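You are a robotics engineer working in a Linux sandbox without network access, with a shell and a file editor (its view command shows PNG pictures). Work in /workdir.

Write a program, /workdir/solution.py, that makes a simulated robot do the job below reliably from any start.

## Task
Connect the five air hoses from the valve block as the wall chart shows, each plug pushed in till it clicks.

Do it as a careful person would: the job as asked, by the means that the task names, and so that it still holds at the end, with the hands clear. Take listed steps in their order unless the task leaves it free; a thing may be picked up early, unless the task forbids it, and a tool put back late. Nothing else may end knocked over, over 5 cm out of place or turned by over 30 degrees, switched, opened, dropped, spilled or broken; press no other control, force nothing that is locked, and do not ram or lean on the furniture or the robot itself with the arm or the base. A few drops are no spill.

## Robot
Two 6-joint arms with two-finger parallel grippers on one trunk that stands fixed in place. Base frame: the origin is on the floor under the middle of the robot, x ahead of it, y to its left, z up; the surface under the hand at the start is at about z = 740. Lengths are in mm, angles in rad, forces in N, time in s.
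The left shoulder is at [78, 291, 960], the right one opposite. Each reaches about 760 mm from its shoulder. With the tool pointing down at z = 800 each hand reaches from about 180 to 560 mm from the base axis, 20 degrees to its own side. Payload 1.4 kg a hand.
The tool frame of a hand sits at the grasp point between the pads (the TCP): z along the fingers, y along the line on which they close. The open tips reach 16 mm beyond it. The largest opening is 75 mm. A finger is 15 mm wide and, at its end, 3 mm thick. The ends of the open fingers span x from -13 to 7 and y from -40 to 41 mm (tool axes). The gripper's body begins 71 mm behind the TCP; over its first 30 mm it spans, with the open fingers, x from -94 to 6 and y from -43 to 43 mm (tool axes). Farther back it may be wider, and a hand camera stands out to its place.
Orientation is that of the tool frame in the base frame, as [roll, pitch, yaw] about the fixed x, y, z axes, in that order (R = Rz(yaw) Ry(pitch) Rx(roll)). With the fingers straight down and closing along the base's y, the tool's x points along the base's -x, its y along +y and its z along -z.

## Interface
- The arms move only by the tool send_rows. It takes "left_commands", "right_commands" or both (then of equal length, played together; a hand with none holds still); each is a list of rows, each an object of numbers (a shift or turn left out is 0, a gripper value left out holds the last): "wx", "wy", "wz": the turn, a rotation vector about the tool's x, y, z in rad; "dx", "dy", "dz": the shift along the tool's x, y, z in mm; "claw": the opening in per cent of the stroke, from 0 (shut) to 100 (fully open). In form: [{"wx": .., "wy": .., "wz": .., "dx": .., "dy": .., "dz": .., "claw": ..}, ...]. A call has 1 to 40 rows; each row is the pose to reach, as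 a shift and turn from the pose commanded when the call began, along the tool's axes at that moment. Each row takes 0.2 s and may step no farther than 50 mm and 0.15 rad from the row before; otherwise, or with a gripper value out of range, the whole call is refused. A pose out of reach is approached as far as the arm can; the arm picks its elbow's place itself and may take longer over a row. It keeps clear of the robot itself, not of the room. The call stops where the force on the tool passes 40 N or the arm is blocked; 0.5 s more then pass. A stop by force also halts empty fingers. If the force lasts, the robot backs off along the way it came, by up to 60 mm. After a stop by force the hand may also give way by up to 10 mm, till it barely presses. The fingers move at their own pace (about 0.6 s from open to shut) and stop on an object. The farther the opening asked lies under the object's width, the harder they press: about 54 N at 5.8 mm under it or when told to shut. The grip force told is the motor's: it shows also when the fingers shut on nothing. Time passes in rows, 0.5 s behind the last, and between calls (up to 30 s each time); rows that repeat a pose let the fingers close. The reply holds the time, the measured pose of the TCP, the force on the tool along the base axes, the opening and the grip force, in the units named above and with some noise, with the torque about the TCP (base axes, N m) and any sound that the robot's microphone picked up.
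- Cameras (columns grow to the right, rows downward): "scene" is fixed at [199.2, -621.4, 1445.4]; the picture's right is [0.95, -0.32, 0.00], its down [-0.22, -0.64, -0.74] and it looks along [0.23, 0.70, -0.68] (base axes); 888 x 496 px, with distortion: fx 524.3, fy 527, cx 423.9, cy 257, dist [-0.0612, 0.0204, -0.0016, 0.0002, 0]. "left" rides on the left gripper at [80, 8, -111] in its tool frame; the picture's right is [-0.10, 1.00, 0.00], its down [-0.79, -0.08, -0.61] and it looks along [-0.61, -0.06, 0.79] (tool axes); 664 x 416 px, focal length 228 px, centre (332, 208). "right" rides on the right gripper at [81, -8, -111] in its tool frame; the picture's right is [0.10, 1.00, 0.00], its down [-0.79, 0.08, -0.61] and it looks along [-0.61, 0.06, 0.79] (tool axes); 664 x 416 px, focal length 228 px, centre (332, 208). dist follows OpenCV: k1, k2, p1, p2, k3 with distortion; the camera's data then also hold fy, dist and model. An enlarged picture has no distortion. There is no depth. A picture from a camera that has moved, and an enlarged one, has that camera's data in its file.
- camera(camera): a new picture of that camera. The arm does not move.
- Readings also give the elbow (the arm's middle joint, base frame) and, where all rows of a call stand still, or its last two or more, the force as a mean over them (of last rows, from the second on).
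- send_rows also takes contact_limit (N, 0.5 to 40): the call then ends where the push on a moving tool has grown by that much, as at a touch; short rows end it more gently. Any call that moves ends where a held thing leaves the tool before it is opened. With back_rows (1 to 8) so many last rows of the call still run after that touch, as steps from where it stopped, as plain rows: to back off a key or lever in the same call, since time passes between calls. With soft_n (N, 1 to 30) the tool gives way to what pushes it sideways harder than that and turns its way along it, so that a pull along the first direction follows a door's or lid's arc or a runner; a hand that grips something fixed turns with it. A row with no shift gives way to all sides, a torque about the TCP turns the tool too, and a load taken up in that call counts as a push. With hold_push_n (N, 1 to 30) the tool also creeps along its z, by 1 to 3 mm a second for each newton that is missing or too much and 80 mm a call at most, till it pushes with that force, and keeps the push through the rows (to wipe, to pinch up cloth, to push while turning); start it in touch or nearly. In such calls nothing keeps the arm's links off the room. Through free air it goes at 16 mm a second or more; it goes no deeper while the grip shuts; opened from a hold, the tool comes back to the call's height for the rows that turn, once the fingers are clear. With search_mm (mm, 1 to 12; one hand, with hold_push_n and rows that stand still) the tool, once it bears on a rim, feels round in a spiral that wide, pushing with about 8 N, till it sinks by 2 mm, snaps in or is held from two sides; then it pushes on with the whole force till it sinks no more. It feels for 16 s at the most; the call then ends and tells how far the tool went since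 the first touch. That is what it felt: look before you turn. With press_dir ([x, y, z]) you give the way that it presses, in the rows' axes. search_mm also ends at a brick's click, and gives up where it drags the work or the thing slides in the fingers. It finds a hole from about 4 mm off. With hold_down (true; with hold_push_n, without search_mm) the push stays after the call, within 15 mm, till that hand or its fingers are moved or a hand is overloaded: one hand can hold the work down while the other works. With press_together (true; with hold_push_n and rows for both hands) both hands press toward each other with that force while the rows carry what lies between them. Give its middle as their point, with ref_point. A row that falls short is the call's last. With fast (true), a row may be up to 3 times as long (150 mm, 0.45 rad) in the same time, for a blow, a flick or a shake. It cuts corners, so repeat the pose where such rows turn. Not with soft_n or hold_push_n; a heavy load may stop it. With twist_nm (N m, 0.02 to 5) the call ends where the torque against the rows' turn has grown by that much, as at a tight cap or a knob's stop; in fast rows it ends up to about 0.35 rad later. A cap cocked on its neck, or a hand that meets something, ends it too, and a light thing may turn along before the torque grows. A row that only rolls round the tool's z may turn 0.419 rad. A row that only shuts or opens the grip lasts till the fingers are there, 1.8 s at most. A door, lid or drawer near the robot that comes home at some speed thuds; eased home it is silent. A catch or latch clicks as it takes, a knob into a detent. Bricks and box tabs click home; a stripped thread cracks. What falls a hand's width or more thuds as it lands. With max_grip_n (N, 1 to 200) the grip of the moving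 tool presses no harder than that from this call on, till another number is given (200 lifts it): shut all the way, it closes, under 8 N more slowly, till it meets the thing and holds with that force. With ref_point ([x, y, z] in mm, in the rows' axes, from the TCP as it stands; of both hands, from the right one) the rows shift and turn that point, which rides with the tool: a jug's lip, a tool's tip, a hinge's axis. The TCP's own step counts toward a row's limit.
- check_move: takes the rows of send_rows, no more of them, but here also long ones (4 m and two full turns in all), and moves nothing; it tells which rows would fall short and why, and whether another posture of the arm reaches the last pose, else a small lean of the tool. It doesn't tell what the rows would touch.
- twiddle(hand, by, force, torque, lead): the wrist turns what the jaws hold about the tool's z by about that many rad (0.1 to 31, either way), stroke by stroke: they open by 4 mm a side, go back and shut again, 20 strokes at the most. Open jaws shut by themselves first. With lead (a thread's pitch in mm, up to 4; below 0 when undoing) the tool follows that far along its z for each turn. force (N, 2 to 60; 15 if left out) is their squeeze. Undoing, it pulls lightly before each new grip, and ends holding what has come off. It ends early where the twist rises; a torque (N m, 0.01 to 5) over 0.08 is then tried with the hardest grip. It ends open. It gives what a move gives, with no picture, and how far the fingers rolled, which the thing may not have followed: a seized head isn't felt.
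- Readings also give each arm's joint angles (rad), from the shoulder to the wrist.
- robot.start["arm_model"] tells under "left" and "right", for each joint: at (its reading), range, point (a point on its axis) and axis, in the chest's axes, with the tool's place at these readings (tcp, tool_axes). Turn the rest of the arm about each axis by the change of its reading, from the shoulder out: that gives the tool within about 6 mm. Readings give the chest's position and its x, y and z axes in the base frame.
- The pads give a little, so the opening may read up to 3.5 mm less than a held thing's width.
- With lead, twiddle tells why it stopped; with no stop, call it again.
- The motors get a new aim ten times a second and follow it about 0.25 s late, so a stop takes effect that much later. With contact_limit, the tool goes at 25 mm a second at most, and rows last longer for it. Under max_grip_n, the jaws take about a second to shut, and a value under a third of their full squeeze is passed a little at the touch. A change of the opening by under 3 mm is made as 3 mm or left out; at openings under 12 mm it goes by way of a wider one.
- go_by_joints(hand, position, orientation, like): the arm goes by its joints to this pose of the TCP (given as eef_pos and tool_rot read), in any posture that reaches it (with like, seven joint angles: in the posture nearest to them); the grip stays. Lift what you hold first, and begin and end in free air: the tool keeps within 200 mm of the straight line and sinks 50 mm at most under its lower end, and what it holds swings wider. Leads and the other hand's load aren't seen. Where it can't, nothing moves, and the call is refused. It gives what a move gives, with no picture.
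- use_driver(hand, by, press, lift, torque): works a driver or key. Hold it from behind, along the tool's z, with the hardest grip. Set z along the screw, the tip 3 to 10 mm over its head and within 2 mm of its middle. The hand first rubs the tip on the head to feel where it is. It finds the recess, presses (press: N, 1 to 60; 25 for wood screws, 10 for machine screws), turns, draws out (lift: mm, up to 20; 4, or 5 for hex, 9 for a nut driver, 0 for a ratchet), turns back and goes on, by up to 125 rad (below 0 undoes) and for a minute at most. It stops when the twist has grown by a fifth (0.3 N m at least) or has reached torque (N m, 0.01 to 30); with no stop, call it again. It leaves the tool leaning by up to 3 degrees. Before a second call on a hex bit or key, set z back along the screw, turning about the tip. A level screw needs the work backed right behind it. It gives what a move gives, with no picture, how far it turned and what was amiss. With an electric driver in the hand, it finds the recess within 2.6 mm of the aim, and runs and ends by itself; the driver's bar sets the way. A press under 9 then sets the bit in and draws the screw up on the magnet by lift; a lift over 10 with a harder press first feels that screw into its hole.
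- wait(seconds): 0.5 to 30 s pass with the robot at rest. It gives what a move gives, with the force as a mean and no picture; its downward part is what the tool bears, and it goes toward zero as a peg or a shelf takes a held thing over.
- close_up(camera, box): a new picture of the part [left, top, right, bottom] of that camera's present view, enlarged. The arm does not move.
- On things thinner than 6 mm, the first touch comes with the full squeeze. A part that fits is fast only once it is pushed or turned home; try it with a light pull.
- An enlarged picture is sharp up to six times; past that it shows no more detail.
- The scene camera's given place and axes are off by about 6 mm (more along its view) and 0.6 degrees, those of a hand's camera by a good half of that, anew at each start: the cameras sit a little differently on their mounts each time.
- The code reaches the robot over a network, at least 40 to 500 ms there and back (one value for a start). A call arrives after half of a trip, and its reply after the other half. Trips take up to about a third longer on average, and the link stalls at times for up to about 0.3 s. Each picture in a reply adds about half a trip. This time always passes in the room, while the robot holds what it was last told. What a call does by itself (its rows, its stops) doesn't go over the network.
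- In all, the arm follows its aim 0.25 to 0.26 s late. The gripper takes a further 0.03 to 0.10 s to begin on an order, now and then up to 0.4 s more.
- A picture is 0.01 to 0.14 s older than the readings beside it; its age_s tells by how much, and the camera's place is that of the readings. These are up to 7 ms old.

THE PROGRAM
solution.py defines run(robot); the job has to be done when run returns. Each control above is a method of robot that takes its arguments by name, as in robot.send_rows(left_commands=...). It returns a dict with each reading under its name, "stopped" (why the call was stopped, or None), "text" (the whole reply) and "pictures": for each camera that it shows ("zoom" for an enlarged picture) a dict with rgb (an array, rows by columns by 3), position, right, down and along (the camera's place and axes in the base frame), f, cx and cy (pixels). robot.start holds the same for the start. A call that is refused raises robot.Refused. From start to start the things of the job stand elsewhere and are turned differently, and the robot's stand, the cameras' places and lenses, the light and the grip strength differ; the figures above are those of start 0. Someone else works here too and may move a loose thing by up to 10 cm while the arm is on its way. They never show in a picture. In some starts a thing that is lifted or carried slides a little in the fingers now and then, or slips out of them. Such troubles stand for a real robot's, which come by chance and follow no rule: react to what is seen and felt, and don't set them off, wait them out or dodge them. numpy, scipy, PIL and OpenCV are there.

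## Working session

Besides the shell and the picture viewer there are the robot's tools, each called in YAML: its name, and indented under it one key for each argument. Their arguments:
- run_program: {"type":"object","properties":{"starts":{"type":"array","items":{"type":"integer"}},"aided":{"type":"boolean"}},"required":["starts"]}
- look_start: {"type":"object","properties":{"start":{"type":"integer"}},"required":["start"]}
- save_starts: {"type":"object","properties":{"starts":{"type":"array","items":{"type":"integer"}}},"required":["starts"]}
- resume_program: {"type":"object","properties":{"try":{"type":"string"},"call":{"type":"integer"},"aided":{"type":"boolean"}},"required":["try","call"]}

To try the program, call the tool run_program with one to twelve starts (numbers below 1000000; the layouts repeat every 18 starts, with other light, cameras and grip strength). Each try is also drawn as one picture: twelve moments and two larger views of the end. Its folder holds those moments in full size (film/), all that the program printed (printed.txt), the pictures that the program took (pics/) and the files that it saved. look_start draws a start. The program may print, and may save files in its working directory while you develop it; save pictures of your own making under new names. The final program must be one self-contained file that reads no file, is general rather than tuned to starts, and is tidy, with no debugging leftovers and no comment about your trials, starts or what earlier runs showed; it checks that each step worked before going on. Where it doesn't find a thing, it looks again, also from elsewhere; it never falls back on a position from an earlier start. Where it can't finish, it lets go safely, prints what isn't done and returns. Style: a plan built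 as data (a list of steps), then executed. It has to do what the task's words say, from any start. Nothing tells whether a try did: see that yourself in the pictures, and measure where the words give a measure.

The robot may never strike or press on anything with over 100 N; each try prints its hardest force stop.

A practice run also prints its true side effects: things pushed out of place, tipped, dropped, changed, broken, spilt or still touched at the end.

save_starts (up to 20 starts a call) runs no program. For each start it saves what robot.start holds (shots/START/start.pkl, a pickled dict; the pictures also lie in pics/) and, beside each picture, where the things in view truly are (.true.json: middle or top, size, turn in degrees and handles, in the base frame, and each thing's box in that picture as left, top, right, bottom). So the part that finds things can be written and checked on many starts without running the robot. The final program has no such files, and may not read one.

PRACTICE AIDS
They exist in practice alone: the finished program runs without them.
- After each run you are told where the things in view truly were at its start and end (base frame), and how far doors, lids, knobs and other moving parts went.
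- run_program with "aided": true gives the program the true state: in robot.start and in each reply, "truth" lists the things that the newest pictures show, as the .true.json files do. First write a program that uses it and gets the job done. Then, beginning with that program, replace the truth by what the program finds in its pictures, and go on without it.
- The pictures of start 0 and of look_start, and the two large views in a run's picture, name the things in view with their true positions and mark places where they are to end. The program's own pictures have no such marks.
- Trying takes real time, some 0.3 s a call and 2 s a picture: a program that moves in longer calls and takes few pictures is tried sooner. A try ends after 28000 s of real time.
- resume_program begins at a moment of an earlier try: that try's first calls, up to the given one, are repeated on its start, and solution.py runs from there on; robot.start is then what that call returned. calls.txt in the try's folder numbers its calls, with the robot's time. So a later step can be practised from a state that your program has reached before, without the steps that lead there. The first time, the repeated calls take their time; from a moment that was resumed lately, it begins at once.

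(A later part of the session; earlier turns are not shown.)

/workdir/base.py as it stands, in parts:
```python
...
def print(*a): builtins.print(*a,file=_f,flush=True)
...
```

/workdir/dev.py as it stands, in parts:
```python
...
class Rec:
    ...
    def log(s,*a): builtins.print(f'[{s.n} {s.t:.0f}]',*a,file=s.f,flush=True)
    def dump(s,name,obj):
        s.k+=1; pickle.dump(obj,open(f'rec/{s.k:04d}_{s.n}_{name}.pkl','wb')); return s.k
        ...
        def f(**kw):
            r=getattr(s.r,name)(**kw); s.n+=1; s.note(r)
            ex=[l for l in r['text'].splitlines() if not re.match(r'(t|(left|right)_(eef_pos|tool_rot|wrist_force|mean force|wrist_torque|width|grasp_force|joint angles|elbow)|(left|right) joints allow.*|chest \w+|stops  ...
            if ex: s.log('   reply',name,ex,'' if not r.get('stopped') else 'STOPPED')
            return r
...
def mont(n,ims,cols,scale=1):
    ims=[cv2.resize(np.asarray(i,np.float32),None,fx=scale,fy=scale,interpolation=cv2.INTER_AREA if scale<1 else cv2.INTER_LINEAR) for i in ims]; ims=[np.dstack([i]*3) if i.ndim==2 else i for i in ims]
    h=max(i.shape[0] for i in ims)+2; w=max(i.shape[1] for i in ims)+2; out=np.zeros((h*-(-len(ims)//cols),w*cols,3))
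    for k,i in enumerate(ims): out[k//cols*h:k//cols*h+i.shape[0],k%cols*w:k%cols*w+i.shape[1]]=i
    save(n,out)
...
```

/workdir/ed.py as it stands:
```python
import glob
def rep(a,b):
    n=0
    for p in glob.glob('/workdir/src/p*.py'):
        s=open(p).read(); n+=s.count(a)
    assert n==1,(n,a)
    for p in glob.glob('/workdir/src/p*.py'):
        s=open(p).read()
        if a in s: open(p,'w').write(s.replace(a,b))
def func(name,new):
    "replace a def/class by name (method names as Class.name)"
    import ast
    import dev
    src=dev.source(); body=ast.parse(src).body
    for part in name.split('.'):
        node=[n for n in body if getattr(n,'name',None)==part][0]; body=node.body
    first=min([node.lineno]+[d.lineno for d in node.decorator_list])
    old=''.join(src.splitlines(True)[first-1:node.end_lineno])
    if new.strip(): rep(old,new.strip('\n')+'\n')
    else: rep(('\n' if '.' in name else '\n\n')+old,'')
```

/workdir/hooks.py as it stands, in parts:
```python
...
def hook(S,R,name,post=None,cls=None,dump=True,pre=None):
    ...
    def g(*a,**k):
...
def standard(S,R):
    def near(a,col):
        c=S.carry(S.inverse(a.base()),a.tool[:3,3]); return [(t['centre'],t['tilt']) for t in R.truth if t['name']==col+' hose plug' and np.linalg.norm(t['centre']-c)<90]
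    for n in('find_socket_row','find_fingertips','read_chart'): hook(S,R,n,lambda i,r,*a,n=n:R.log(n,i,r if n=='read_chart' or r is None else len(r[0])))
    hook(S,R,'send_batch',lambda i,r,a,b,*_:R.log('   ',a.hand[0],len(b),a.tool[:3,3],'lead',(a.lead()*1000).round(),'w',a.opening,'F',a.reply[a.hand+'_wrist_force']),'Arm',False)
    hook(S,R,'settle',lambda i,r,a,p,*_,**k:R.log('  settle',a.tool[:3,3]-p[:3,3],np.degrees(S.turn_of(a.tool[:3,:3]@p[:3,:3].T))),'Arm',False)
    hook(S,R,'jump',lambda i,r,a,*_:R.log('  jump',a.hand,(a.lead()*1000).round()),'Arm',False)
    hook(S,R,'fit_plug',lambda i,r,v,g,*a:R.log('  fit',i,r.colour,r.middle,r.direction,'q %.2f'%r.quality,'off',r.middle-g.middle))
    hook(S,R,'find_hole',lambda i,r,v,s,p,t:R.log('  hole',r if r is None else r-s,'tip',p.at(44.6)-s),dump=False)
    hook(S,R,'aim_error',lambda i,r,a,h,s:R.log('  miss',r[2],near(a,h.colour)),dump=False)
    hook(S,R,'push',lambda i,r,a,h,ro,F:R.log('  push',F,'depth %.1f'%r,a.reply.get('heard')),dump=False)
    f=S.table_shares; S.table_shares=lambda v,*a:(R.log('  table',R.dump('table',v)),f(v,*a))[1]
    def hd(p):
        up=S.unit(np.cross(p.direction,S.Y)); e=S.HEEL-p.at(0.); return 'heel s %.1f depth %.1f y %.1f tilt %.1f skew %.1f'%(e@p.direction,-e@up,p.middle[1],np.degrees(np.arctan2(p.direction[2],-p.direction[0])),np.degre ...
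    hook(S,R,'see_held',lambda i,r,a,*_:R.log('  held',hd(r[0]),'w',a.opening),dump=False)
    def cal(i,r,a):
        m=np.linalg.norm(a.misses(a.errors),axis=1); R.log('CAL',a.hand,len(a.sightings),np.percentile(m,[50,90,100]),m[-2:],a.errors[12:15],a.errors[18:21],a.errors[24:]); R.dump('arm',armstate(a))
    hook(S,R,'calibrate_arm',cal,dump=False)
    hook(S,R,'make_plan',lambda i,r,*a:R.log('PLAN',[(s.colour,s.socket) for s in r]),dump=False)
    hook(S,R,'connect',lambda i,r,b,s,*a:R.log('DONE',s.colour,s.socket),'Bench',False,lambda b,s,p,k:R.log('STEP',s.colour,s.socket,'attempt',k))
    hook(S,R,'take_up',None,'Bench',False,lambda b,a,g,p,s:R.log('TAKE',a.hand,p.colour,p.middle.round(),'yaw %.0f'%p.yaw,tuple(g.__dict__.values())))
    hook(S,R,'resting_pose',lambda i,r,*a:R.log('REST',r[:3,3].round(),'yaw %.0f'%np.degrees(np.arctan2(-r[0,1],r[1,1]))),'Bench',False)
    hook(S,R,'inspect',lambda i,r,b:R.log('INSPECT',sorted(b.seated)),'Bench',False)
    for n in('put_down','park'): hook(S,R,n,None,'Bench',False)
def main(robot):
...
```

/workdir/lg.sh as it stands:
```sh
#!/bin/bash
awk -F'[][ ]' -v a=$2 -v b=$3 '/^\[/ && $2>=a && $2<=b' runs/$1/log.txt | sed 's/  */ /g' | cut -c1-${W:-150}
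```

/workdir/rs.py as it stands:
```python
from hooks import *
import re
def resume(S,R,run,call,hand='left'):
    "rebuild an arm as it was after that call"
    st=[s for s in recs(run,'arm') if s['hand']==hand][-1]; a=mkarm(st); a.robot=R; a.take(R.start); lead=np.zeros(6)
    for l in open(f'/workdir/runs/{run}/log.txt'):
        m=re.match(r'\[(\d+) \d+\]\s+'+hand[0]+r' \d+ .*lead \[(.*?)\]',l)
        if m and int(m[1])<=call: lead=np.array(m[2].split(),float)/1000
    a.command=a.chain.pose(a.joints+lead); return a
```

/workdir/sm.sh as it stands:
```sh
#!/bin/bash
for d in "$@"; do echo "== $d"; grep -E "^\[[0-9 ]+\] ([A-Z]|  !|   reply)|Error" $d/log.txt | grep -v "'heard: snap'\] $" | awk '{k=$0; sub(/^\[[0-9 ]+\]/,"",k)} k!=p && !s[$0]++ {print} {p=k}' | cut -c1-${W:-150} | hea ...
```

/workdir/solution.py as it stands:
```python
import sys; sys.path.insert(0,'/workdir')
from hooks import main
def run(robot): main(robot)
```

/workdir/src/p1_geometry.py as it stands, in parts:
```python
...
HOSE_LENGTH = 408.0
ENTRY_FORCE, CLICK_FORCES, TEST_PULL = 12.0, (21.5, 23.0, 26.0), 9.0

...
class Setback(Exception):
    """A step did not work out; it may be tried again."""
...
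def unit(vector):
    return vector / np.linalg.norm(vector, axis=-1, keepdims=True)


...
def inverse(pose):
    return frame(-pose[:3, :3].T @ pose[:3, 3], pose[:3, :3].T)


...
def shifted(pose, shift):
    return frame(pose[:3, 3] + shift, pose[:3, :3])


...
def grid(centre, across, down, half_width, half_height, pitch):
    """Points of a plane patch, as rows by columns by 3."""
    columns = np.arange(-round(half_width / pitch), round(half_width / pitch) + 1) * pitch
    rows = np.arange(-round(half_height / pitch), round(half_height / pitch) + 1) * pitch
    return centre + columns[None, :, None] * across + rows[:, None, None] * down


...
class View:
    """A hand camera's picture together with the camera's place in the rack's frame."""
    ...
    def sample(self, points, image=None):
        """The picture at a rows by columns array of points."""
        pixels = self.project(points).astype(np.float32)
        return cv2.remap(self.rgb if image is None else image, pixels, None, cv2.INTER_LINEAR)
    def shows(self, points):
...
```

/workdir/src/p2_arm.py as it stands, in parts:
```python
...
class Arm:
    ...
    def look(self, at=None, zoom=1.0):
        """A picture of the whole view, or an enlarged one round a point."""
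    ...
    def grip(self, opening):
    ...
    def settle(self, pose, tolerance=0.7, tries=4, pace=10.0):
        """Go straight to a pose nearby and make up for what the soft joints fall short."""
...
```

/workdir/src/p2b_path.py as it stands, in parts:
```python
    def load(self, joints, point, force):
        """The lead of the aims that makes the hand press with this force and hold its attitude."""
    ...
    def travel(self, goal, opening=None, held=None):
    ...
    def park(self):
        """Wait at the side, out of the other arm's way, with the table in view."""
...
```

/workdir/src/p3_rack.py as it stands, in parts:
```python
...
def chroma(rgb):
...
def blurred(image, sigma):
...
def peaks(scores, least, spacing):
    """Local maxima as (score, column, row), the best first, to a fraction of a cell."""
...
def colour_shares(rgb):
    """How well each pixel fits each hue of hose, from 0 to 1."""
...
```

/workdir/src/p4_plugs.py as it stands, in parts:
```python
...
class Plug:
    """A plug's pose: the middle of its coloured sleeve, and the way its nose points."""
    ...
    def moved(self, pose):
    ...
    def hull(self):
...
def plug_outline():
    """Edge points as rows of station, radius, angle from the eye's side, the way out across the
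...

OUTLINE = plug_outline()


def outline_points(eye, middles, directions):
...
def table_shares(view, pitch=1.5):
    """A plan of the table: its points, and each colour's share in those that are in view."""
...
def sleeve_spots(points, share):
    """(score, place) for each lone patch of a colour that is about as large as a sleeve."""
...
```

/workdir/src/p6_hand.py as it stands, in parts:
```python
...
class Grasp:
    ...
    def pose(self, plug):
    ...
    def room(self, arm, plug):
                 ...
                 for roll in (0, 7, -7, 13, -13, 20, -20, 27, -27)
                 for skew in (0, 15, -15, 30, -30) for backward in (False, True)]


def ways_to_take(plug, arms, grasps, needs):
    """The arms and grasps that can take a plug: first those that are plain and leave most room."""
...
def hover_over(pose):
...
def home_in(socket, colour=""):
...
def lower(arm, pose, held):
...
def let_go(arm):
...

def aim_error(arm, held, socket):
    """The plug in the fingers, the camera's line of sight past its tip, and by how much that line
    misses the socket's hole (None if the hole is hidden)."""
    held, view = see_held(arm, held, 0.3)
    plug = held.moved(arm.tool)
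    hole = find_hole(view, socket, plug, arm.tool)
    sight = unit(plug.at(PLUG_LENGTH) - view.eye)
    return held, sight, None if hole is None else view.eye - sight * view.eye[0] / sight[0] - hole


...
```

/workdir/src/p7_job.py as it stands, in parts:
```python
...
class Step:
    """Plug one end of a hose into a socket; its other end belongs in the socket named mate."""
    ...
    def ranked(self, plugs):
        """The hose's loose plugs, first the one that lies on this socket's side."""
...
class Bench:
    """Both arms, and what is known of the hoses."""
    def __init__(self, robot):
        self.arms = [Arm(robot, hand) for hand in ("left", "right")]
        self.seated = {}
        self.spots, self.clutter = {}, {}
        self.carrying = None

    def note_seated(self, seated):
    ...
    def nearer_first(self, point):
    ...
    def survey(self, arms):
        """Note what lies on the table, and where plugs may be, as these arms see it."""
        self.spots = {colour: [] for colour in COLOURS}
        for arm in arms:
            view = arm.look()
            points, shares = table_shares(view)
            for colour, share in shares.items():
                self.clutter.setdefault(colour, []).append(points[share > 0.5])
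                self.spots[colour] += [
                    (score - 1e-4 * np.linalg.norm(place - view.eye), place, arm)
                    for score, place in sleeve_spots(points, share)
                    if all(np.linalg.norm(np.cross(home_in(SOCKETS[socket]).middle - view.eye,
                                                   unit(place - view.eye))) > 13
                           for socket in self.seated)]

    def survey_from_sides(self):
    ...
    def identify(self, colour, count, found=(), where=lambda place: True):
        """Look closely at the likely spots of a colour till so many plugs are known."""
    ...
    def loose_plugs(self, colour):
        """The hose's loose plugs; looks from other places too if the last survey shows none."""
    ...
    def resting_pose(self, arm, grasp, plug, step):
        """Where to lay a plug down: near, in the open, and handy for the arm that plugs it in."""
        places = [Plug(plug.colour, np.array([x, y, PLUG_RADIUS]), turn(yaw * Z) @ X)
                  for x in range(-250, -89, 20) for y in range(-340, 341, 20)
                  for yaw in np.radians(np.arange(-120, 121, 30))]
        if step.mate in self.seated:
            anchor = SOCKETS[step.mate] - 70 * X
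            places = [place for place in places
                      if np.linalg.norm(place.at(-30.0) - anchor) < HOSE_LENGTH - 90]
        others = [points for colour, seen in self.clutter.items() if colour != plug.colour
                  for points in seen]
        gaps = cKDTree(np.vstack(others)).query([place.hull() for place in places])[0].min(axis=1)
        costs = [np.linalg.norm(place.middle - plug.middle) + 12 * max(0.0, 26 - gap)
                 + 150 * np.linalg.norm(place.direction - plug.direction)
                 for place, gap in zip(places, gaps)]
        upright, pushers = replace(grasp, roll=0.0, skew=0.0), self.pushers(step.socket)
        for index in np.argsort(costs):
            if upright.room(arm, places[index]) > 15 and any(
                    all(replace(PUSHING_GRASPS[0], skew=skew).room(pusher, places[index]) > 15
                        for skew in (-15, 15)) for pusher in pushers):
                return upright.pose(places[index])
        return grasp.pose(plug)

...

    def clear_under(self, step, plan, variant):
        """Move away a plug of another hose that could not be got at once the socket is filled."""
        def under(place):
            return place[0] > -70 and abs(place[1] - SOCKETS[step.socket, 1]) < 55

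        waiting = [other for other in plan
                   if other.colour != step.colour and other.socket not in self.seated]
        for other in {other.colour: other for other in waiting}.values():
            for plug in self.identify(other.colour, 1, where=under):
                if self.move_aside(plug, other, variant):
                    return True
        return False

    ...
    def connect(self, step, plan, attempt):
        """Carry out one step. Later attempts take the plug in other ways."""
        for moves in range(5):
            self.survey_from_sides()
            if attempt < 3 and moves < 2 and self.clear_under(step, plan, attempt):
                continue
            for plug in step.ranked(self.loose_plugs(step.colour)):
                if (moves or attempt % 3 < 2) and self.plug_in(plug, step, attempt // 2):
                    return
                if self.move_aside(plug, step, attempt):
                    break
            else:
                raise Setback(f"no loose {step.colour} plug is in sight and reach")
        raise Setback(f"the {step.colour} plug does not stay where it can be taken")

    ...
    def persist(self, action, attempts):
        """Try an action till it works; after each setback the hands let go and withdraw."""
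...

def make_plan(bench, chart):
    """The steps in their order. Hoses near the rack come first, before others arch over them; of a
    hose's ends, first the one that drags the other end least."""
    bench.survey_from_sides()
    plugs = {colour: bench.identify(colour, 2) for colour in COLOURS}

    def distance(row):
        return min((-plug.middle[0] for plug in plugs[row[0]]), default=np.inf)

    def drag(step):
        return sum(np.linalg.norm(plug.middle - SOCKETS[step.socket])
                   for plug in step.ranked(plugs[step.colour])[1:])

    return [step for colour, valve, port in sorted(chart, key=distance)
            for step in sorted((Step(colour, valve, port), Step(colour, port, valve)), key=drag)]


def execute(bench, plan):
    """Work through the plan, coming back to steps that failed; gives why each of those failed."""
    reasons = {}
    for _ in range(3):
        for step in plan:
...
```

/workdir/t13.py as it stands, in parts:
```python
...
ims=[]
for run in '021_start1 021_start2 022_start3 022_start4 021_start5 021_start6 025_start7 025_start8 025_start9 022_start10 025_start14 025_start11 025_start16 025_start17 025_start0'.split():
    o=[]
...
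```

View /workdir/v/t.png

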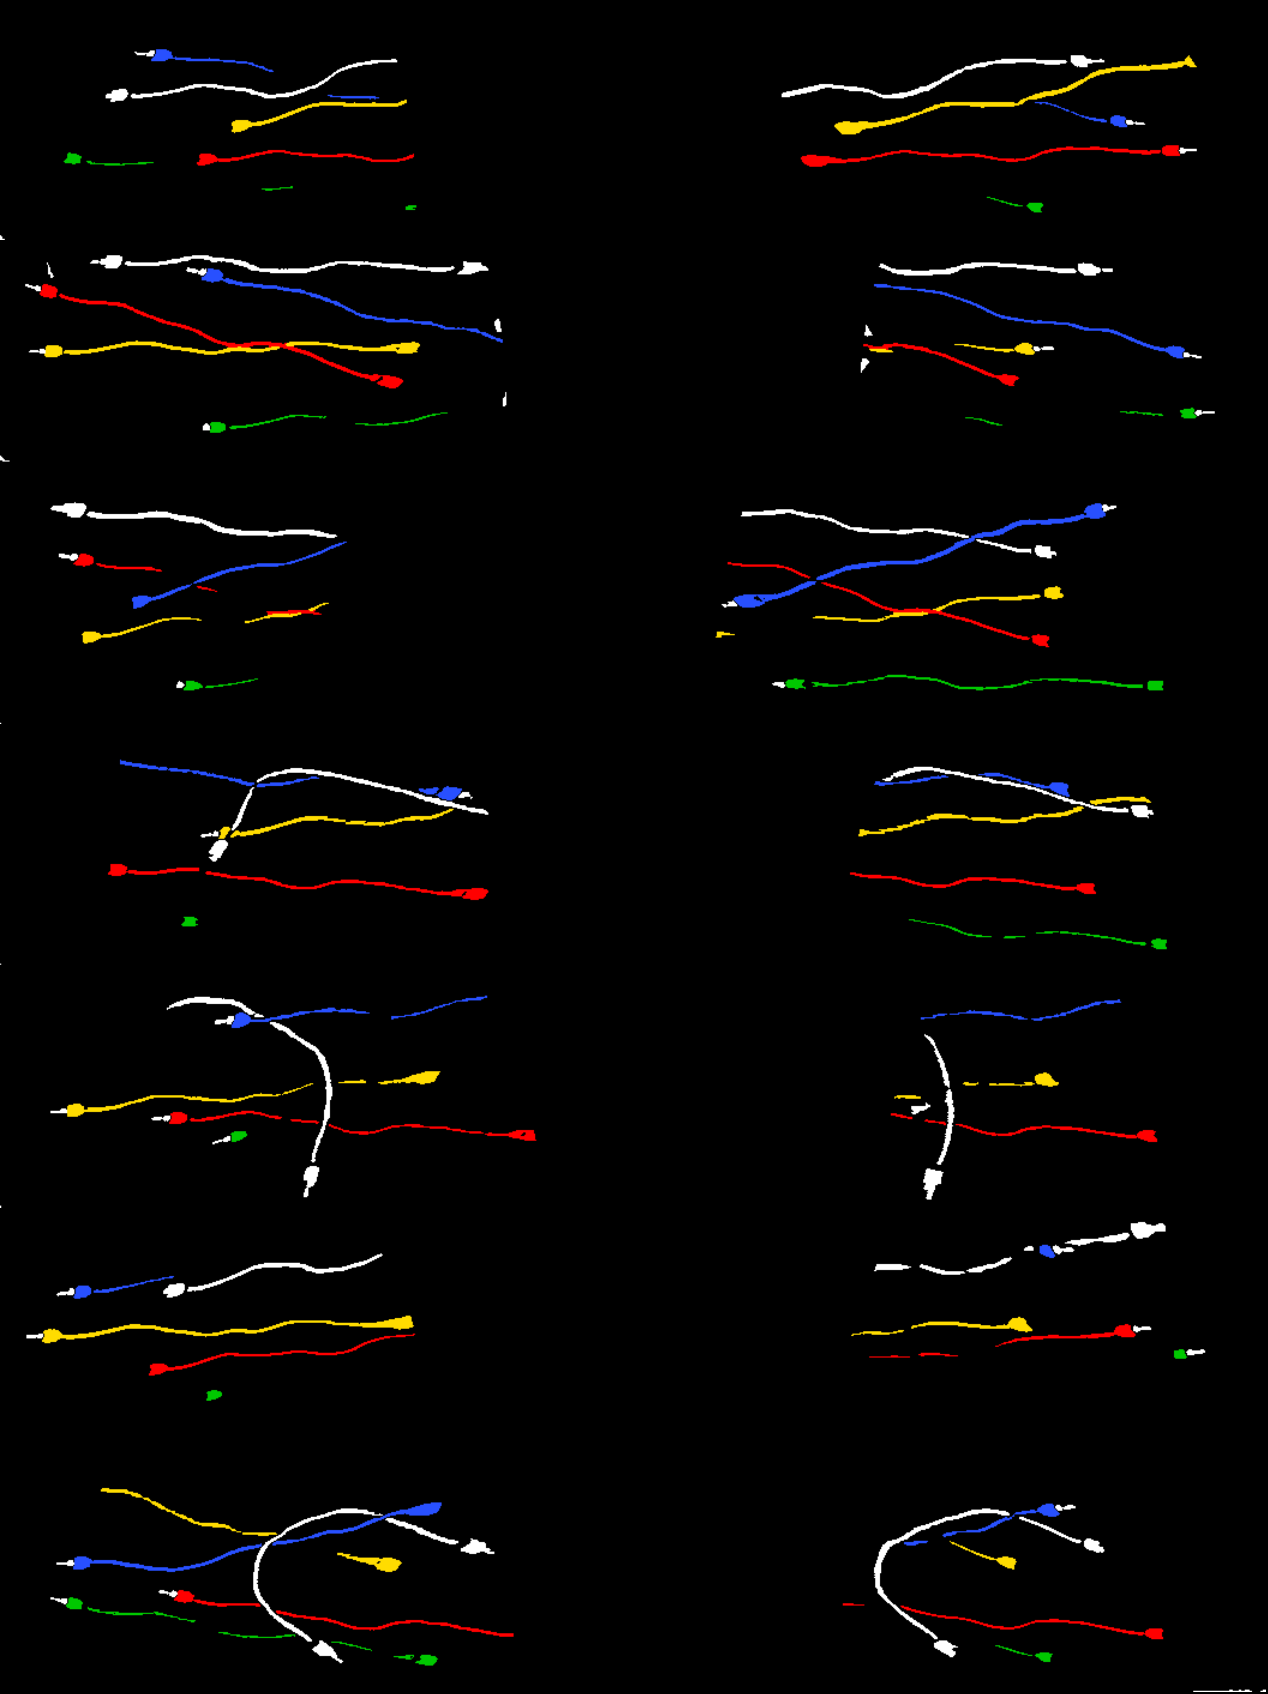

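```bash
cd /workdir && grep -n "def colour_shares" -A14 src/p3_rack.py && cat > e4.py <<'EOF'
from ed import *
func('table_shares','''def table_shares(views):
    """A plan of the table from pictures taken at one place: each colour's share in its points."""
    rgb, shown = np.zeros(TABLE.shape, np.float32), np.zeros(TABLE.shape[:2], bool)
    for view in views:
        covered = view.shows(TABLE) & (unit(TABLE - view.eye)[..., 2] < -0.45)
        rgb[covered] = view.sample(TABLE)[covered]
        shown |= covered
    shares = colour_shares(rgb)
    grey = rgb.min(axis=-1)
    filled = np.where(shown, grey, np.median(grey[shown]) if shown.any() else 0)
    table = cv2.medianBlur(filled.astype(np.uint8), 31).astype(np.float32) + 1
    shares["white"] = np.clip((grey / table - 1.08) / 0.15, 0, 1) * (chroma(rgb) < 0.25 * grey)
    return {colour: share * shown for colour, share in shares.items()}
''')
func('sleeve_spots','''def sleeve_spots(share):
    """(score, place) for each lone patch of a colour that is about as large as a sleeve."""
    scores = blurred(share, 2.3) - 1.5 * blurred(share, 9.0)
    return [(score, TABLE[round(row), round(column)])
            for score, column, row in peaks(scores, 0.3, 13)]


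def hose_mask(share):
    """The patches of a colour that are longer than any part of a plug."""
    _, labels, boxes, _ = cv2.connectedComponentsWithStats(np.uint8(share > 0.3))
    return np.uint8((labels > 0) & (np.hypot(boxes[:, 2], boxes[:, 3]) > 24)[labels])


def crossings(shares):
    """Pairs of an upper and a lower hose: the upper one fills a gap in the lower one."""
    def grown(mask, size):
        return cv2.dilate(mask, cv2.getStructuringElement(cv2.MORPH_ELLIPSE, (size, size)))

    def pieces(mask, filling):
        return len(np.unique(cv2.connectedComponents(mask | filling)[1][mask > 0]))

    masks = {colour: hose_mask(share) for colour, share in shares.items()}
    return {(upper, lower) for upper, lower in itertools.permutations(masks, 2)
            if pieces(masks[lower], grown(masks[upper], 5) & grown(masks[lower], 51))
            < pieces(masks[lower], 0)}


def stretches(colour, points):
    """The short straight stretches of a hose, each posed like a plug, from its points."""
    found = []
    for point in points[::8]:
        near = points[np.linalg.norm(points - point, axis=1) < 14]
        spreads, axes = np.linalg.eigh((near - near.mean(axis=0)).T @ (near - near.mean(axis=0)))
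        if spreads[2] > max(8 * spreads[1], 40 * len(near)):
            found.append(Plug(colour, near.mean(axis=0), axes[:, 2]))
    return found
''')
rep('''ENTRY_FORCE, CLICK''','''ENTRY_FORCE, CLICK''')
rep('''OUTLINE = plug_outline()
''','''OUTLINE = plug_outline()
TABLE = grid(np.array([-186.0, 0.0, PLUG_RADIUS]), Y, X, 560, 189, 1.5)
''')
func('Bench.survey','''    def survey(self, arms, sharp=False):
        """Note what lies on the table, and where plugs may be, as these arms see it."""
        self.spots = {colour: [] for colour in COLOURS}
        for arm in arms:
            views = [arm.look((x, arm.side * y, 0), 2.6)
                     for x in (-250, -80) for y in (260, 70)] if sharp else [arm.look()]
            shares, eye = table_shares(views), views[0].eye
            if sharp:
                self.crossings |= crossings(shares)
            for colour, share in shares.items():
                self.clutter.setdefault(colour, []).append(TABLE[share > 0.3])
                self.spots[colour] += [
                    (score - 1e-4 * np.linalg.norm(place - eye), place, arm)
                    for score, place in sleeve_spots(share)
                    if all(np.linalg.norm(np.cross(home_in(SOCKETS[socket]).middle - eye,
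                                                   unit(place - eye))) > 13
                           for socket in self.seated)]
''')
func('Bench.survey_from_sides','''    def survey_from_sides(self, sharp=False):
        self.park()
        self.clutter, self.crossings = {}, set()
        self.survey(self.arms, sharp)

    def gaps(self, places):
        """How far each of these places of a plug lies from the hoses of other colours."""
        others = [points for colour, seen in self.clutter.items() if colour != places[0].colour
                  for points in seen]
        return cKDTree(np.vstack(others)).query([place.hull() for place in places])[0].min(axis=1)
''')
rep('self.spots, self.clutter = {}, {}','self.spots, self.clutter, self.crossings = {}, {}, set()')
rep('''        others = [points for colour, seen in self.clutter.items() if colour != plug.colour
                  for points in seen]
        gaps = cKDTree(np.vstack(others)).query([place.hull() for place in places])[0].min(axis=1)
''','')
rep('for place, gap in zip(places, gaps)]','for place, gap in zip(places, self.gaps(places))]')
func('make_plan','''def make_plan(bench, chart):
    """The steps in their order. A hose comes after those that lie on it, and otherwise before those
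    that will arch over it; of its ends, first comes the one that drags the other end least."""
    def hindrance(row):
        return (sum((other[0], row[0]) in bench.crossings for other in waiting),
                min((-plug.middle[0] for plug in plugs[row[0]]), default=np.inf))

    def drag(step):
        return sum(np.linalg.norm(plug.middle - SOCKETS[step.socket])
                   for plug in step.ranked(plugs[step.colour])[1:])

    bench.survey_from_sides()
    plugs = {colour: bench.identify(colour, 2) for colour in COLOURS}
    bench.survey_from_sides(sharp=True)
    plan, waiting = [], list(chart)
    while waiting:
        colour, valve, port = row = min(waiting, key=hindrance)
        plan += sorted((Step(colour, valve, port), Step(colour, port, valve)), key=drag)
        waiting.remove(row)
    return plan
''')
rep('''def aim_error(''','''def tug(arm, stretch, grasp, target):
    """Take a hose by a stretch of it, and draw that as near to the target as the arm can."""
    for _ in range(2):
        arm.travel(shifted(grasp.pose(stretch), 50 * Z), grasp.opening)
        share = table_shares([arm.look(stretch.middle, 2)])[stretch.colour]
        seen = stretches(stretch.colour, TABLE[share > 0.3])
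        strays = [np.linalg.norm(other.middle - stretch.middle)
                  + 40 * np.linalg.norm(np.cross(other.direction, stretch.direction))
                  for other in seen]
        if min(strays, default=np.inf) > 55:
            raise Setback(f"the {stretch.colour} hose is not where it seemed to be")
        best = seen[np.argmin(strays)]
        stretch = replace(best, direction=np.sign(best.direction @ stretch.direction)
                          * best.direction)
    if grasp.room(arm, stretch) < 1:
        raise Setback(f"the {stretch.colour} hose has to be taken elsewhere")
    arm.settle(hover_over(grasp.pose(stretch)), tolerance=2.0)
    arm.settle(shifted(grasp.pose(stretch), -2.0 * Z), tries=2, pace=4.0)
    try:
        arm.grip(0.0)
        if not 1 < arm.opening < 8:
            raise Setback(f"the fingers do not hold the {stretch.colour} hose, or not alone")
        places = [replace(stretch, middle=middle) for middle in np.linspace(target, stretch.middle)]
        place = max(places, key=lambda place: min(grasp.room(arm, place), AMPLE_ROOM))
        lower(arm, grasp.pose(place), stretch.moved(inverse(grasp.pose(stretch))))
    finally:
        let_go(arm)


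def aim_error(''')
rep('''    def clear_under(''','''    def draw_out(self, step, stuck, variant):
        """Pull a hose into the open, so that a plug that is hidden or out of reach follows it."""
        self.survey_from_sides(sharp=True)
        seen = stretches(step.colour, np.vstack(self.clutter[step.colour]))
        if not seen:
            raise Setback(f"the {step.colour} hose is not to be seen")
        middles, anchor = np.array([stretch.middle for stretch in seen]), SOCKETS[step.mate]
        costs = (np.linalg.norm(middles - stuck[0].at(-40.0), axis=1) if stuck
                 else -np.linalg.norm(middles - anchor, axis=1))
        costs += 8 * np.maximum(0.0, 12 - self.gaps(seen))
        costs += np.random.default_rng(variant).uniform(0, 150 * variant, len(seen))
        for index in np.argsort(costs):
            arms = self.nearer_first(middles[index])
            for arm, grasp in ways_to_take(seen[index], arms, HOSE_GRASPS, (6.0,)):
                target = np.array([-220.0, (anchor[1] + middles[index, 1]) / 2, PLUG_RADIUS])
                return tug(arm, seen[index], grasp, target)
        raise Setback(f"no part of the {step.colour} hose is in reach")

    def clear_under(''')
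rep('''            for plug in step.ranked(self.loose_plugs(step.colour)):
''','''            plugs = step.ranked(self.loose_plugs(step.colour))
            for plug in plugs:
''')
rep('''                raise Setback(f"no loose''','''                self.draw_out(step, plugs, attempt)
                raise Setback(f"no loose''')
rep('''for backward in (False, True)]

''','''for backward in (False, True)]
HOSE_GRASPS = [grasp for grasp in MOVING_GRASPS if grasp.roll == grasp.skew == 0]

''')
EOF
python e4.py && python - <<'EOF'
s=open('/workdir/hooks.py').read()
s=s.replace("""S.table_shares=lambda v,*a:(R.log('  table',R.dump('table',v)),f(v,*a))[1]""","""S.table_shares=lambda v,*a:(R.log('  table',R.dump('table',v[0]) if len(v)==1 else R.dump('tiles',v)),f(v,*a))[1]""")
s=s.replace("[(s.colour,s.socket) for s in r])","[s.colour[0]+str(s.socket) for s in r],[u[0]+'>'+l[0] for u,l in a[0].crossings])")
s=s.replace("    for n in('put_down'","    hook(S,R,'tug',None,None,False,lambda a,p,g,t:R.log('TUG',a.hand,p.colour,p.middle.round(),'yaw %.0f'%p.yaw,tuple(g.__dict__.values()),t))\n    for n in('put_down'")
open('/workdir/hooks.py','w').write(s)
EOF
cat > res1.py <<'EOF'
import sys; sys.path.insert(0,'/workdir')
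from rs import *
def run(robot):
    S=load(); R=Rec(robot); standard(S,R)
    b=S.Bench.__new__(S.Bench); b.arms=[resume(S,R,'025_start8',246,h) for h in('left','right')]; b.carrying=None
    b.note_seated({3:'blue',0:'blue',6:'white'}); step=S.Step('white',8,6)
    try: b.persist(lambda k:b.connect(step,[step],k),6)
    except Exception as e: R.log('EXC',traceback.format_exc()); print('EXC',repr(e))
EOF
./lg.sh 025_start8 244 248; cp res1.py solution.py
```

```text
150:def colour_shares(rgb):
151-    """How well each pixel fits each hue of hose, from 0 to 1."""
152-    hue, saturation, value = cv2.split(cv2.cvtColor(rgb, cv2.COLOR_RGB2HSV))
153-    vivid = np.clip((saturation - 0.3) / 0.2, 0, 1) * np.clip(saturation * value / 12 - 1, 0, 1)
154-    return {colour: vivid * np.clip((32 - np.abs((hue - usual + 180) % 360 - 180)) / 12, 0, 1)
155-            for colour, usual in HUES.items()}
156-
157-
158-def pair_up(scores, least):
159-    """For each row the column that goes with it; every pair has to be a clear match."""
160-    rows, columns = linear_sum_assignment(scores, maximize=True)
161-    if np.array(scores)[rows, columns].min() < least:
162-        raise Setback("the chart does not clearly match the rack")
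163-    return columns
164-
[244 358] l 1 [-30.15 -69.68 56.87] lead [-2. -2. 1. -0. -8. -1.] w 23.9 F [1.1, -1.8, 0.4]
[245 359] l 4 [-32. -68.83 81.87] lead [ -1. -7. -13. 12. -1. 1.] w 23.9 F [-1.2, 1.8, -1.2]
[245 359] DONE white 6
[245 359] STEP white 8 attempt 0
[246 363] l 16 [-243.73 387.8 226.79] lead [ -2. 10. -11. 7. -5. -4.] w 23.9 F [-2.1, -1.7, -0.5]
[247 363] table 101
[248 363] table 102
```

resume_program:
  try: "025_start8"
  call: 246

```text
start 8: the program ran to its end; ended at 670 s after 227 calls; force stops 1, the hardest at 40 N; side effects: none; picture: runs/026_start8/film.png
truly, at the start (base frame, mm): yellow air hose middle [434.0, -44.0, 743.0]; yellow hose plug middle [408.0, 180.0, 747.0], turned -175.0 degrees; yellow hose plug middle [454.0, -268.0, 747.0], turned 4.0 degrees; blue air hose middle [482.0, 116.0, 744.0]; blue hose plug middle [508.0, 338.0, 747.0], turned -11.0 degrees; blue hose plug middle [460.0, -106.0, 747.0], turned 168.0 degrees; green air hose middle [285.0, -1.0, 743.0]; green hose plug middle [300.0, 224.0, 747.0], turned 176.0 degrees; green hose plug middle [266.0, -226.0, 747.0], turned -4.0 degrees; red air hose middle [352.0, 88.0, 743.0]; red hose plug middle [363.0, 313.0, 747.0], turned 177.0 degrees; red hose plug middle [337.0, -137.0, 747.0], turned -3.0 degrees; white air hose middle [459.0, 14.0, 746.0]; white hose plug middle [380.0, 187.0, 750.0], turned 77.0 degrees; white hose plug middle [432.0, -202.0, 747.0], turned 171.0 degrees
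truly, at the end (base frame, mm): yellow air hose middle [434.0, -43.0, 743.0]; yellow hose plug middle [410.0, 181.0, 747.0], turned -174.0 degrees; yellow hose plug middle [454.0, -268.0, 747.0], turned 5.0 degrees; blue air hose middle [441.0, 203.0, 764.0]; blue hose plug middle [535.0, 350.0, 782.0], turned -90.0 degrees; blue hose plug middle [535.0, 86.0, 782.0], turned -88.0 degrees; green air hose middle [285.0, -1.0, 743.0]; green hose plug middle [300.0, 224.0, 747.0], turned 176.0 degrees; green hose plug middle [266.0, -226.0, 747.0], turned -4.0 degrees; red air hose middle [352.0, 88.0, 743.0]; red hose plug middle [363.0, 313.0, 747.0], turned 177.0 degrees; red hose plug middle [337.0, -137.0, 747.0], turned -3.0 degrees; white air hose middle [429.0, 24.0, 762.0]; white hose plug middle [532.0, -22.0, 782.0], turned -91.0 degrees; white hose plug middle [524.0, 27.0, 752.0], turned -179.0 degrees; copper nozzle middle [425.0, -640.0, 875.0], turned -90.0 degrees
EXC Setback('no loose white plug is in sight and reach')
```

```bash
cd /workdir && ./sm.sh runs/026_start8 | grep -v "! connect\|! send_b" | sed 's/  */ /g'; cat > tl.py <<'EOF'
from dev import *
S=load(); ims=[]
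for arg in sys.argv[1:]:
    if 'start' in arg: run=arg; fs=sorted(glob.glob(f'runs/{run}/rec/*_tiles.pkl')); continue
    for f in [f for f in fs if int(f.split('_')[-2])<=int(arg)][-2:]:
        pts=S.grid(np.array([-125.,0,5]),-S.Y,-S.X,330,140,.9); im=np.zeros(pts.shape,np.float32)
        for v in pickle.load(open(f,'rb')): m=v.shows(pts); im[m]=v.sample(pts)[m]
        im=np.clip(im,0,255).astype(np.uint8); cv2.putText(im,run+' '+f.split('_')[-2],(2,14),0,.5,(255,255,0)); ims.append(im)
mont('v/t.png',ims,2)
EOF
python tl.py 026_start8 $(grep TUG runs/026_start8/log.txt | awk -F'[][ ]' '{print $2}' | sed -n '1p;2p;4p;6p')
```

```text
== runs/026_start8
[0 363] STEP white 8 attempt 0
[25 385] TUG left white [-76. -18. 7.] yaw -171 (30, 0, 0, True) [-220. -44.84 6.65]
[37 412] reply send_rows ['stopped in row 9 (left hand): the force on the tool passed its limit at 40 N (the readings are from after the stop); the
[39 415] ! tug Setback the left arm stopped in row 9 (left hand): the force on the tool passed its limit at 40 N (the readings are from after the st
[40 418] reply send_rows ['left hand out of reach, approached as far as the arm can: row 14 (row 14: joint 4 at its end (1 is at the shoulder); sho
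[40 418] ! park Setback the left arm fell short 
[40 418] STEP white 8 attempt 1
[67 441] TUG right white [ -87. -105. 7.] yaw 122 (15, 0, 0, True) [-220. -88.29 6.65]
[77 466] ! tug Setback the fingers do not hold the white hose, or not alone 
[78 471] STEP white 8 attempt 2
[111 501] TUG right white [-85. -95. 7.] yaw 123 (15, 0, 0, True) [-220. -83.71 6.65]
[122 526] ! tug Setback the fingers do not hold the white hose, or not alone 
[123 530] STEP white 8 attempt 3
[150 552] TUG right white [ -50. -127. 7.] yaw 156 (30, 0, 0, True) [-220. -99.27 6.65]
[152 564] ! tug Setback the white hose is not where it seemed to be 
[153 568] STEP white 8 attempt 4
[182 593] TUG right white [ -69. -116. 7.] yaw 140 (15, 0, 0, True) [-220. -94. 6.65]
[184 605] ! tug Setback the white hose is not where it seemed to be 
[185 610] STEP white 8 attempt 5
[212 634] TUG right white [-140. 10. 7.] yaw 104 (15, 0, 0, False) [-220. -31.16 6.65]
[227 670] EXC Traceback (most recent call last):
```

View /workdir/v/t.png

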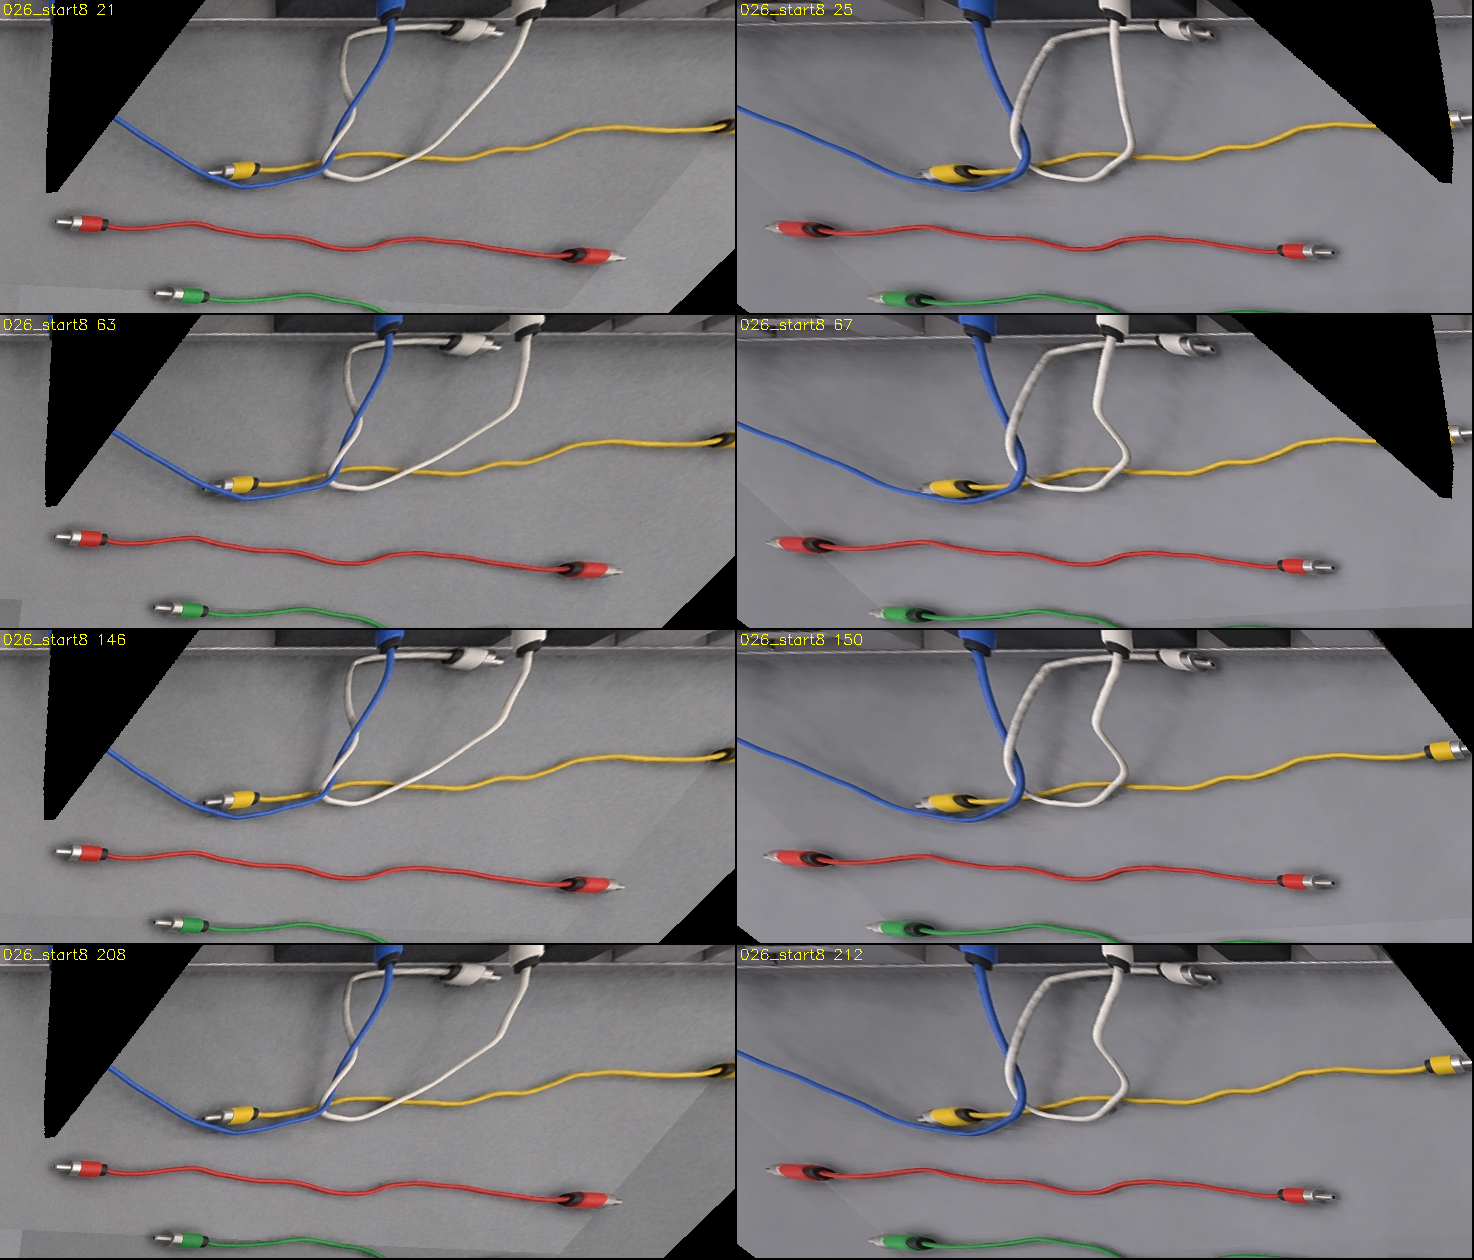

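```bash
cd /workdir && W=130 ./lg.sh 026_start8 1 10 | head -12; W=130 ./lg.sh 026_start8 34 41| head -16; W=130 ./lg.sh 026_start8 221 227 | head -8;  python sv.py 026_start8 3-8
```

```text
[1 363] table 1
[2 363] table 2
[3 363] fit 3 white [-348.19 -299.82 6.61] [-0.85 -0.53 0.01] q 0.00 off [-1.69 0.18 -0.04]
[4 363] fit 4 white [-329.33 -134.01 6.24] [0.97 0.26 0.02] q 0.23 off [-3.83 5.49 -0.41]
[5 363] fit 5 white [-348.6 403.55 6.99] [-1. 0.06 0.01] q 0.00 off [ 2.4 -4.45 0.34]
[6 363] fit 6 white [-365.91 278.25 6.52] [ 0.72 0.7 -0.02] q 0.27 off [-1.41 -2.25 -0.13]
[7 363] fit 7 white [-11.61 41.52 6.44] [ 0.1 -0.99 0.02] q 0.00 off [ 27.39 -15.48 -0.21]
[8 363] fit 8 white [-73.01 71.65 6.4 ] [-0.55 -0.84 0.02] q 0.00 off [ 1.99 -1.85 -0.25]
[9 363] fit 9 white [-180.98 263.98 6.83] [ 0.91 -0.41 0.01] q 0.22 off [ 3.52 -0.02 0.18]
[10 363] fit 10 white [-358.4 30.8 6.8] [-0.81 0.59 0.01] q 0.21 off [ 4.6 -14.2 0.15]
[34 407] l 8 [-102.84 -46.38 18.37] lead [ 0. 10. -3. -0. 8. 3.] w 21.0 F [-0.9, -0.3, 0.3]
[35 408] l 2 [-102.85 -45.58 17.09] lead [ 0. 11. 5. -9. 6. -3.] w 21.0 F [-0.3, 0.1, 3.3]
[35 408] settle [ 1.13 -0.81 2.23] [-0.08 -0.04 0.35]
[36 410] l 1 [-102.36 -45.09 17.31] lead [ 1. 11. 6. -10. 6. 2.] w 1.9 F [-0.6, 0.4, 1.4]
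[37 412] reply send_rows ['stopped in row 9 (left hand): the force on the tool passed its limit at 40 N (the readings are from aft
[37 412] ! send_batch Setback the left arm stopped in row 9 (left hand): the force on the tool passed its limit at 40 N (the readi
[38 413] l 1 [-112.05 -48.87 73.95] lead [ -3. 14. 4. -60. 28. 2.] w 23.7 F [-0.5, 0.5, -2.0]
[39 415] l 4 [-123.06 -47.29 107.13] lead [ -3. 15. 9. -68. 32. 3.] w 23.7 F [1.1, -1.2, -1.3]
[39 415] ! tug Setback the left arm stopped in row 9 (left hand): the force on the tool passed its limit at 40 N (the readings are
[39 415] ! connect Setback the left arm stopped in row 9 (left hand): the force on the tool passed its limit at 40 N (the readings
[40 418] reply send_rows ['left hand out of reach, approached as far as the arm can: row 14 (row 14: joint 4 at its end (1 is at t
[40 418] ! send_batch Setback the left arm fell short 
[40 418] ! park Setback the left arm fell short 
[40 418] STEP white 8 attempt 1
[41 419] jump left [ -3. -11. 9. -7. -4. -4.]
[221 656] r 2 [-129.41 3.65 20.12] lead [ -6. 25. -12. -1. -3. -8.] w 21.0 F [1.0, 1.2, 3.6]
[221 656] settle [1.1 0.68 5.12] [ 0.43 -0.32 0.07]
[222 658] r 1 [-129.47 3.93 18.38] lead [-7. 18. -5. -3. -3. -9.] w 1.9 F [0.0, -1.7, 2.5]
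[223 661] r 12 [-181.5 -32.57 58.78] lead [ 28. 16. 10. 82. -94. 27.] w 1.3 F [6.1, -1.5, 0.9]
[224 663] r 8 [-179.64 -29.73 33.37] lead [ 26. 21. 12. 87. -96. 27.] w 1.5 F [6.8, 0.5, 0.5]
[225 664] r 1 [-188.08 -29.7 31.06] lead [ 21. 19. 11. 69. -72. 16.] w 25.0 F [6.2, -1.2, 1.3]
[226 666] r 6 [-185.63 -32.85 58.45] lead [ 3. -9. -7. 13. -16. 2.] w 24.6 F [3.1, 2.1, -1.1]
[226 666] ! connect Setback no loose white plug is in sight and reach 
```

View /workdir/v/a.png

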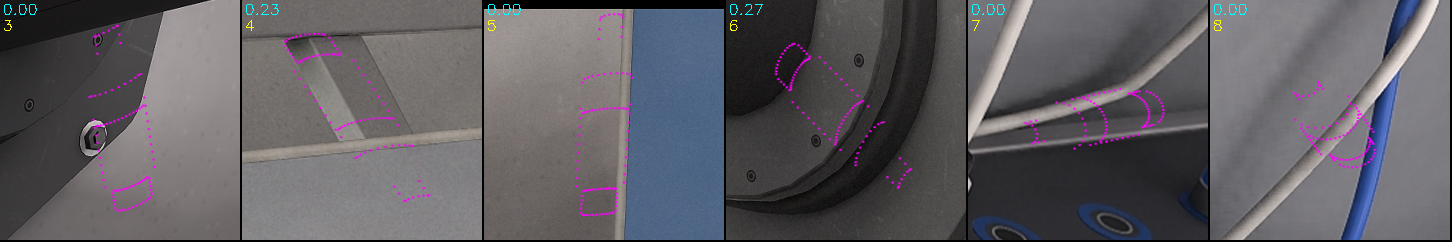

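```bash
cd /workdir && cat > t14.py <<'EOF'
from dev import *
S=load(); ss=S.View.__setstate__
D=[]
for d in sorted(glob.glob('runs/02[1256]_start*')):
    tabs=[];last=None; seen=[]
    for f in sorted(glob.glob(d+'/rec/*')):
        if f.endswith('_table.pkl'):
            tabs=(tabs if last=='t' else [])+[f]; last='t'
        elif 'fit_plug' in f:
            last='f'; S.View.__setstate__=lambda v,d:None
            a,k,r=pickle.load(open(f,'rb'))
            if a[2].reach==7 and r.colour=='white' and r.quality>.43 and len(tabs)==2 and all(np.linalg.norm(r.middle-s)>6 for s in seen): D.append((tabs,r.middle)); seen.append(r.middle)
for c in(141,172,248):
    D.append(([f for f in sorted(glob.glob('runs/025_start8/rec/*_table.pkl')) if int(f.split('_')[-2])<=c][-2:],np.array([-13,-76,7.])))
pickle.dump(D,open('v/white.pkl','wb')); print(len(D))
EOF
python t14.py; cat > t15.py <<'EOF'
from dev import *
S=load(); T=S.TABLE
def plan(v):
    shown=v.shows(T)&(S.unit(T-v.eye)[...,2]<-.45); return v.sample(T),shown
def white_scores(rgb,shown,k1,k2,k3):
    light=S.blurred(np.log(rgb.min(axis=-1)+10),0.8); top=S.blurred(np.log(rgb.max(axis=-1)+10),0.8)
    def at(im,o): return np.roll(im,(-round(o.imag/1.5),-round(o.real/1.5)),(0,1))
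    best=[]
    for w in np.exp(2j*np.pi*np.arange(16)/16):
        sides=[np.mean([at(light,w*(a+3j*s)) for a in(-5,0,5)],axis=0) for s in(-1,1)]
        fl=[np.mean([at(light,w*(a+10.5j*s)) for a in(-5,0,5)],axis=0) for s in(-1,1)]
        col=np.min([at(top,w*a) for a in(-11,-14,-17)],axis=0)
        sl=np.minimum(*sides)
        best.append(np.minimum(k1*(sl-np.maximum(*fl)),k3+k2*(sl-col)))
    return np.max(best,axis=0)*cv2.erode(np.uint8(shown),np.ones((9,9)))
R={}
for tabs,m in pickle.load(open('v/white.pkl','rb')):
    vs=[pickle.load(open(f,'rb')) for f in tabs]; P=[plan(v) for v in vs]
    for key in['old',(1,.5,0),(2,.5,0),(2,1,0),(1,.5,.1),(2,.5,.1),(4,1,0)]:
        sp=[]
        for v,p in zip(vs,P):
            s=S.sleeve_spots(S.table_shares([v])['white']) if key=='old' else [(s,T[round(r),round(c)]) for s,c,r in S.peaks(white_scores(*p,*key),.05,13)]
            sp+=[(a-1e-4*np.linalg.norm(b-v.eye),np.linalg.norm(np.cross(m-v.eye,S.unit(b-v.eye)))<9) for a,b in s]
        sp.sort(reverse=True); k=[i for i,s in enumerate(sp) if s[1]]
        R.setdefault(key,[]).append((k[0],sp[k[0]][0]) if k else (99,0))
for k,r in R.items(): r=np.array(r); print(k,np.bincount(np.minimum(r[:,0],12).astype(int)),r[-3:,0],np.sort(r[:,1])[:6])
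EOF
python t15.py
```

```text
69
old [35 17  2  6  2  1  1  0  0  0  0  1  4] [22. 11. 14.] [0.24 0.29 0.31 0.33 0.33 0.39]
(1, 0.5, 0) [ 0  0  7 15 10  8  5  1  3  3  4  4  9] [2. 2. 2.] [0.   0.24 0.24 0.27 0.29 0.29]
(2, 0.5, 0) [ 0  0  5  4  3  3  3  4  5  8  1  3 30] [2. 3. 3.] [0.   0.24 0.27 0.29 0.29 0.3 ]
(2, 1, 0) [ 0  0  7 14 12  7  5  1  4  2  6  3  8] [2. 2. 2.] [0.   0.53 0.53 0.59 0.62 0.62]
(1, 0.5, 0.1) [ 0  0  9 12 12  7 11  2  5  3  1  2  5] [2. 2. 2.] [0.   0.34 0.34 0.34 0.34 0.36]
(2, 0.5, 0.1) [ 0  0  5  8  2  7  4  4  7  3  2  4 23] [2. 2. 3.] [0.   0.34 0.34 0.39 0.39 0.4 ]
(4, 1, 0) [ 0  0  5  4  4  2  3  5  5  7  1  3 30] [2. 3. 3.] [0.   0.53 0.59 0.62 0.62 0.64]
```

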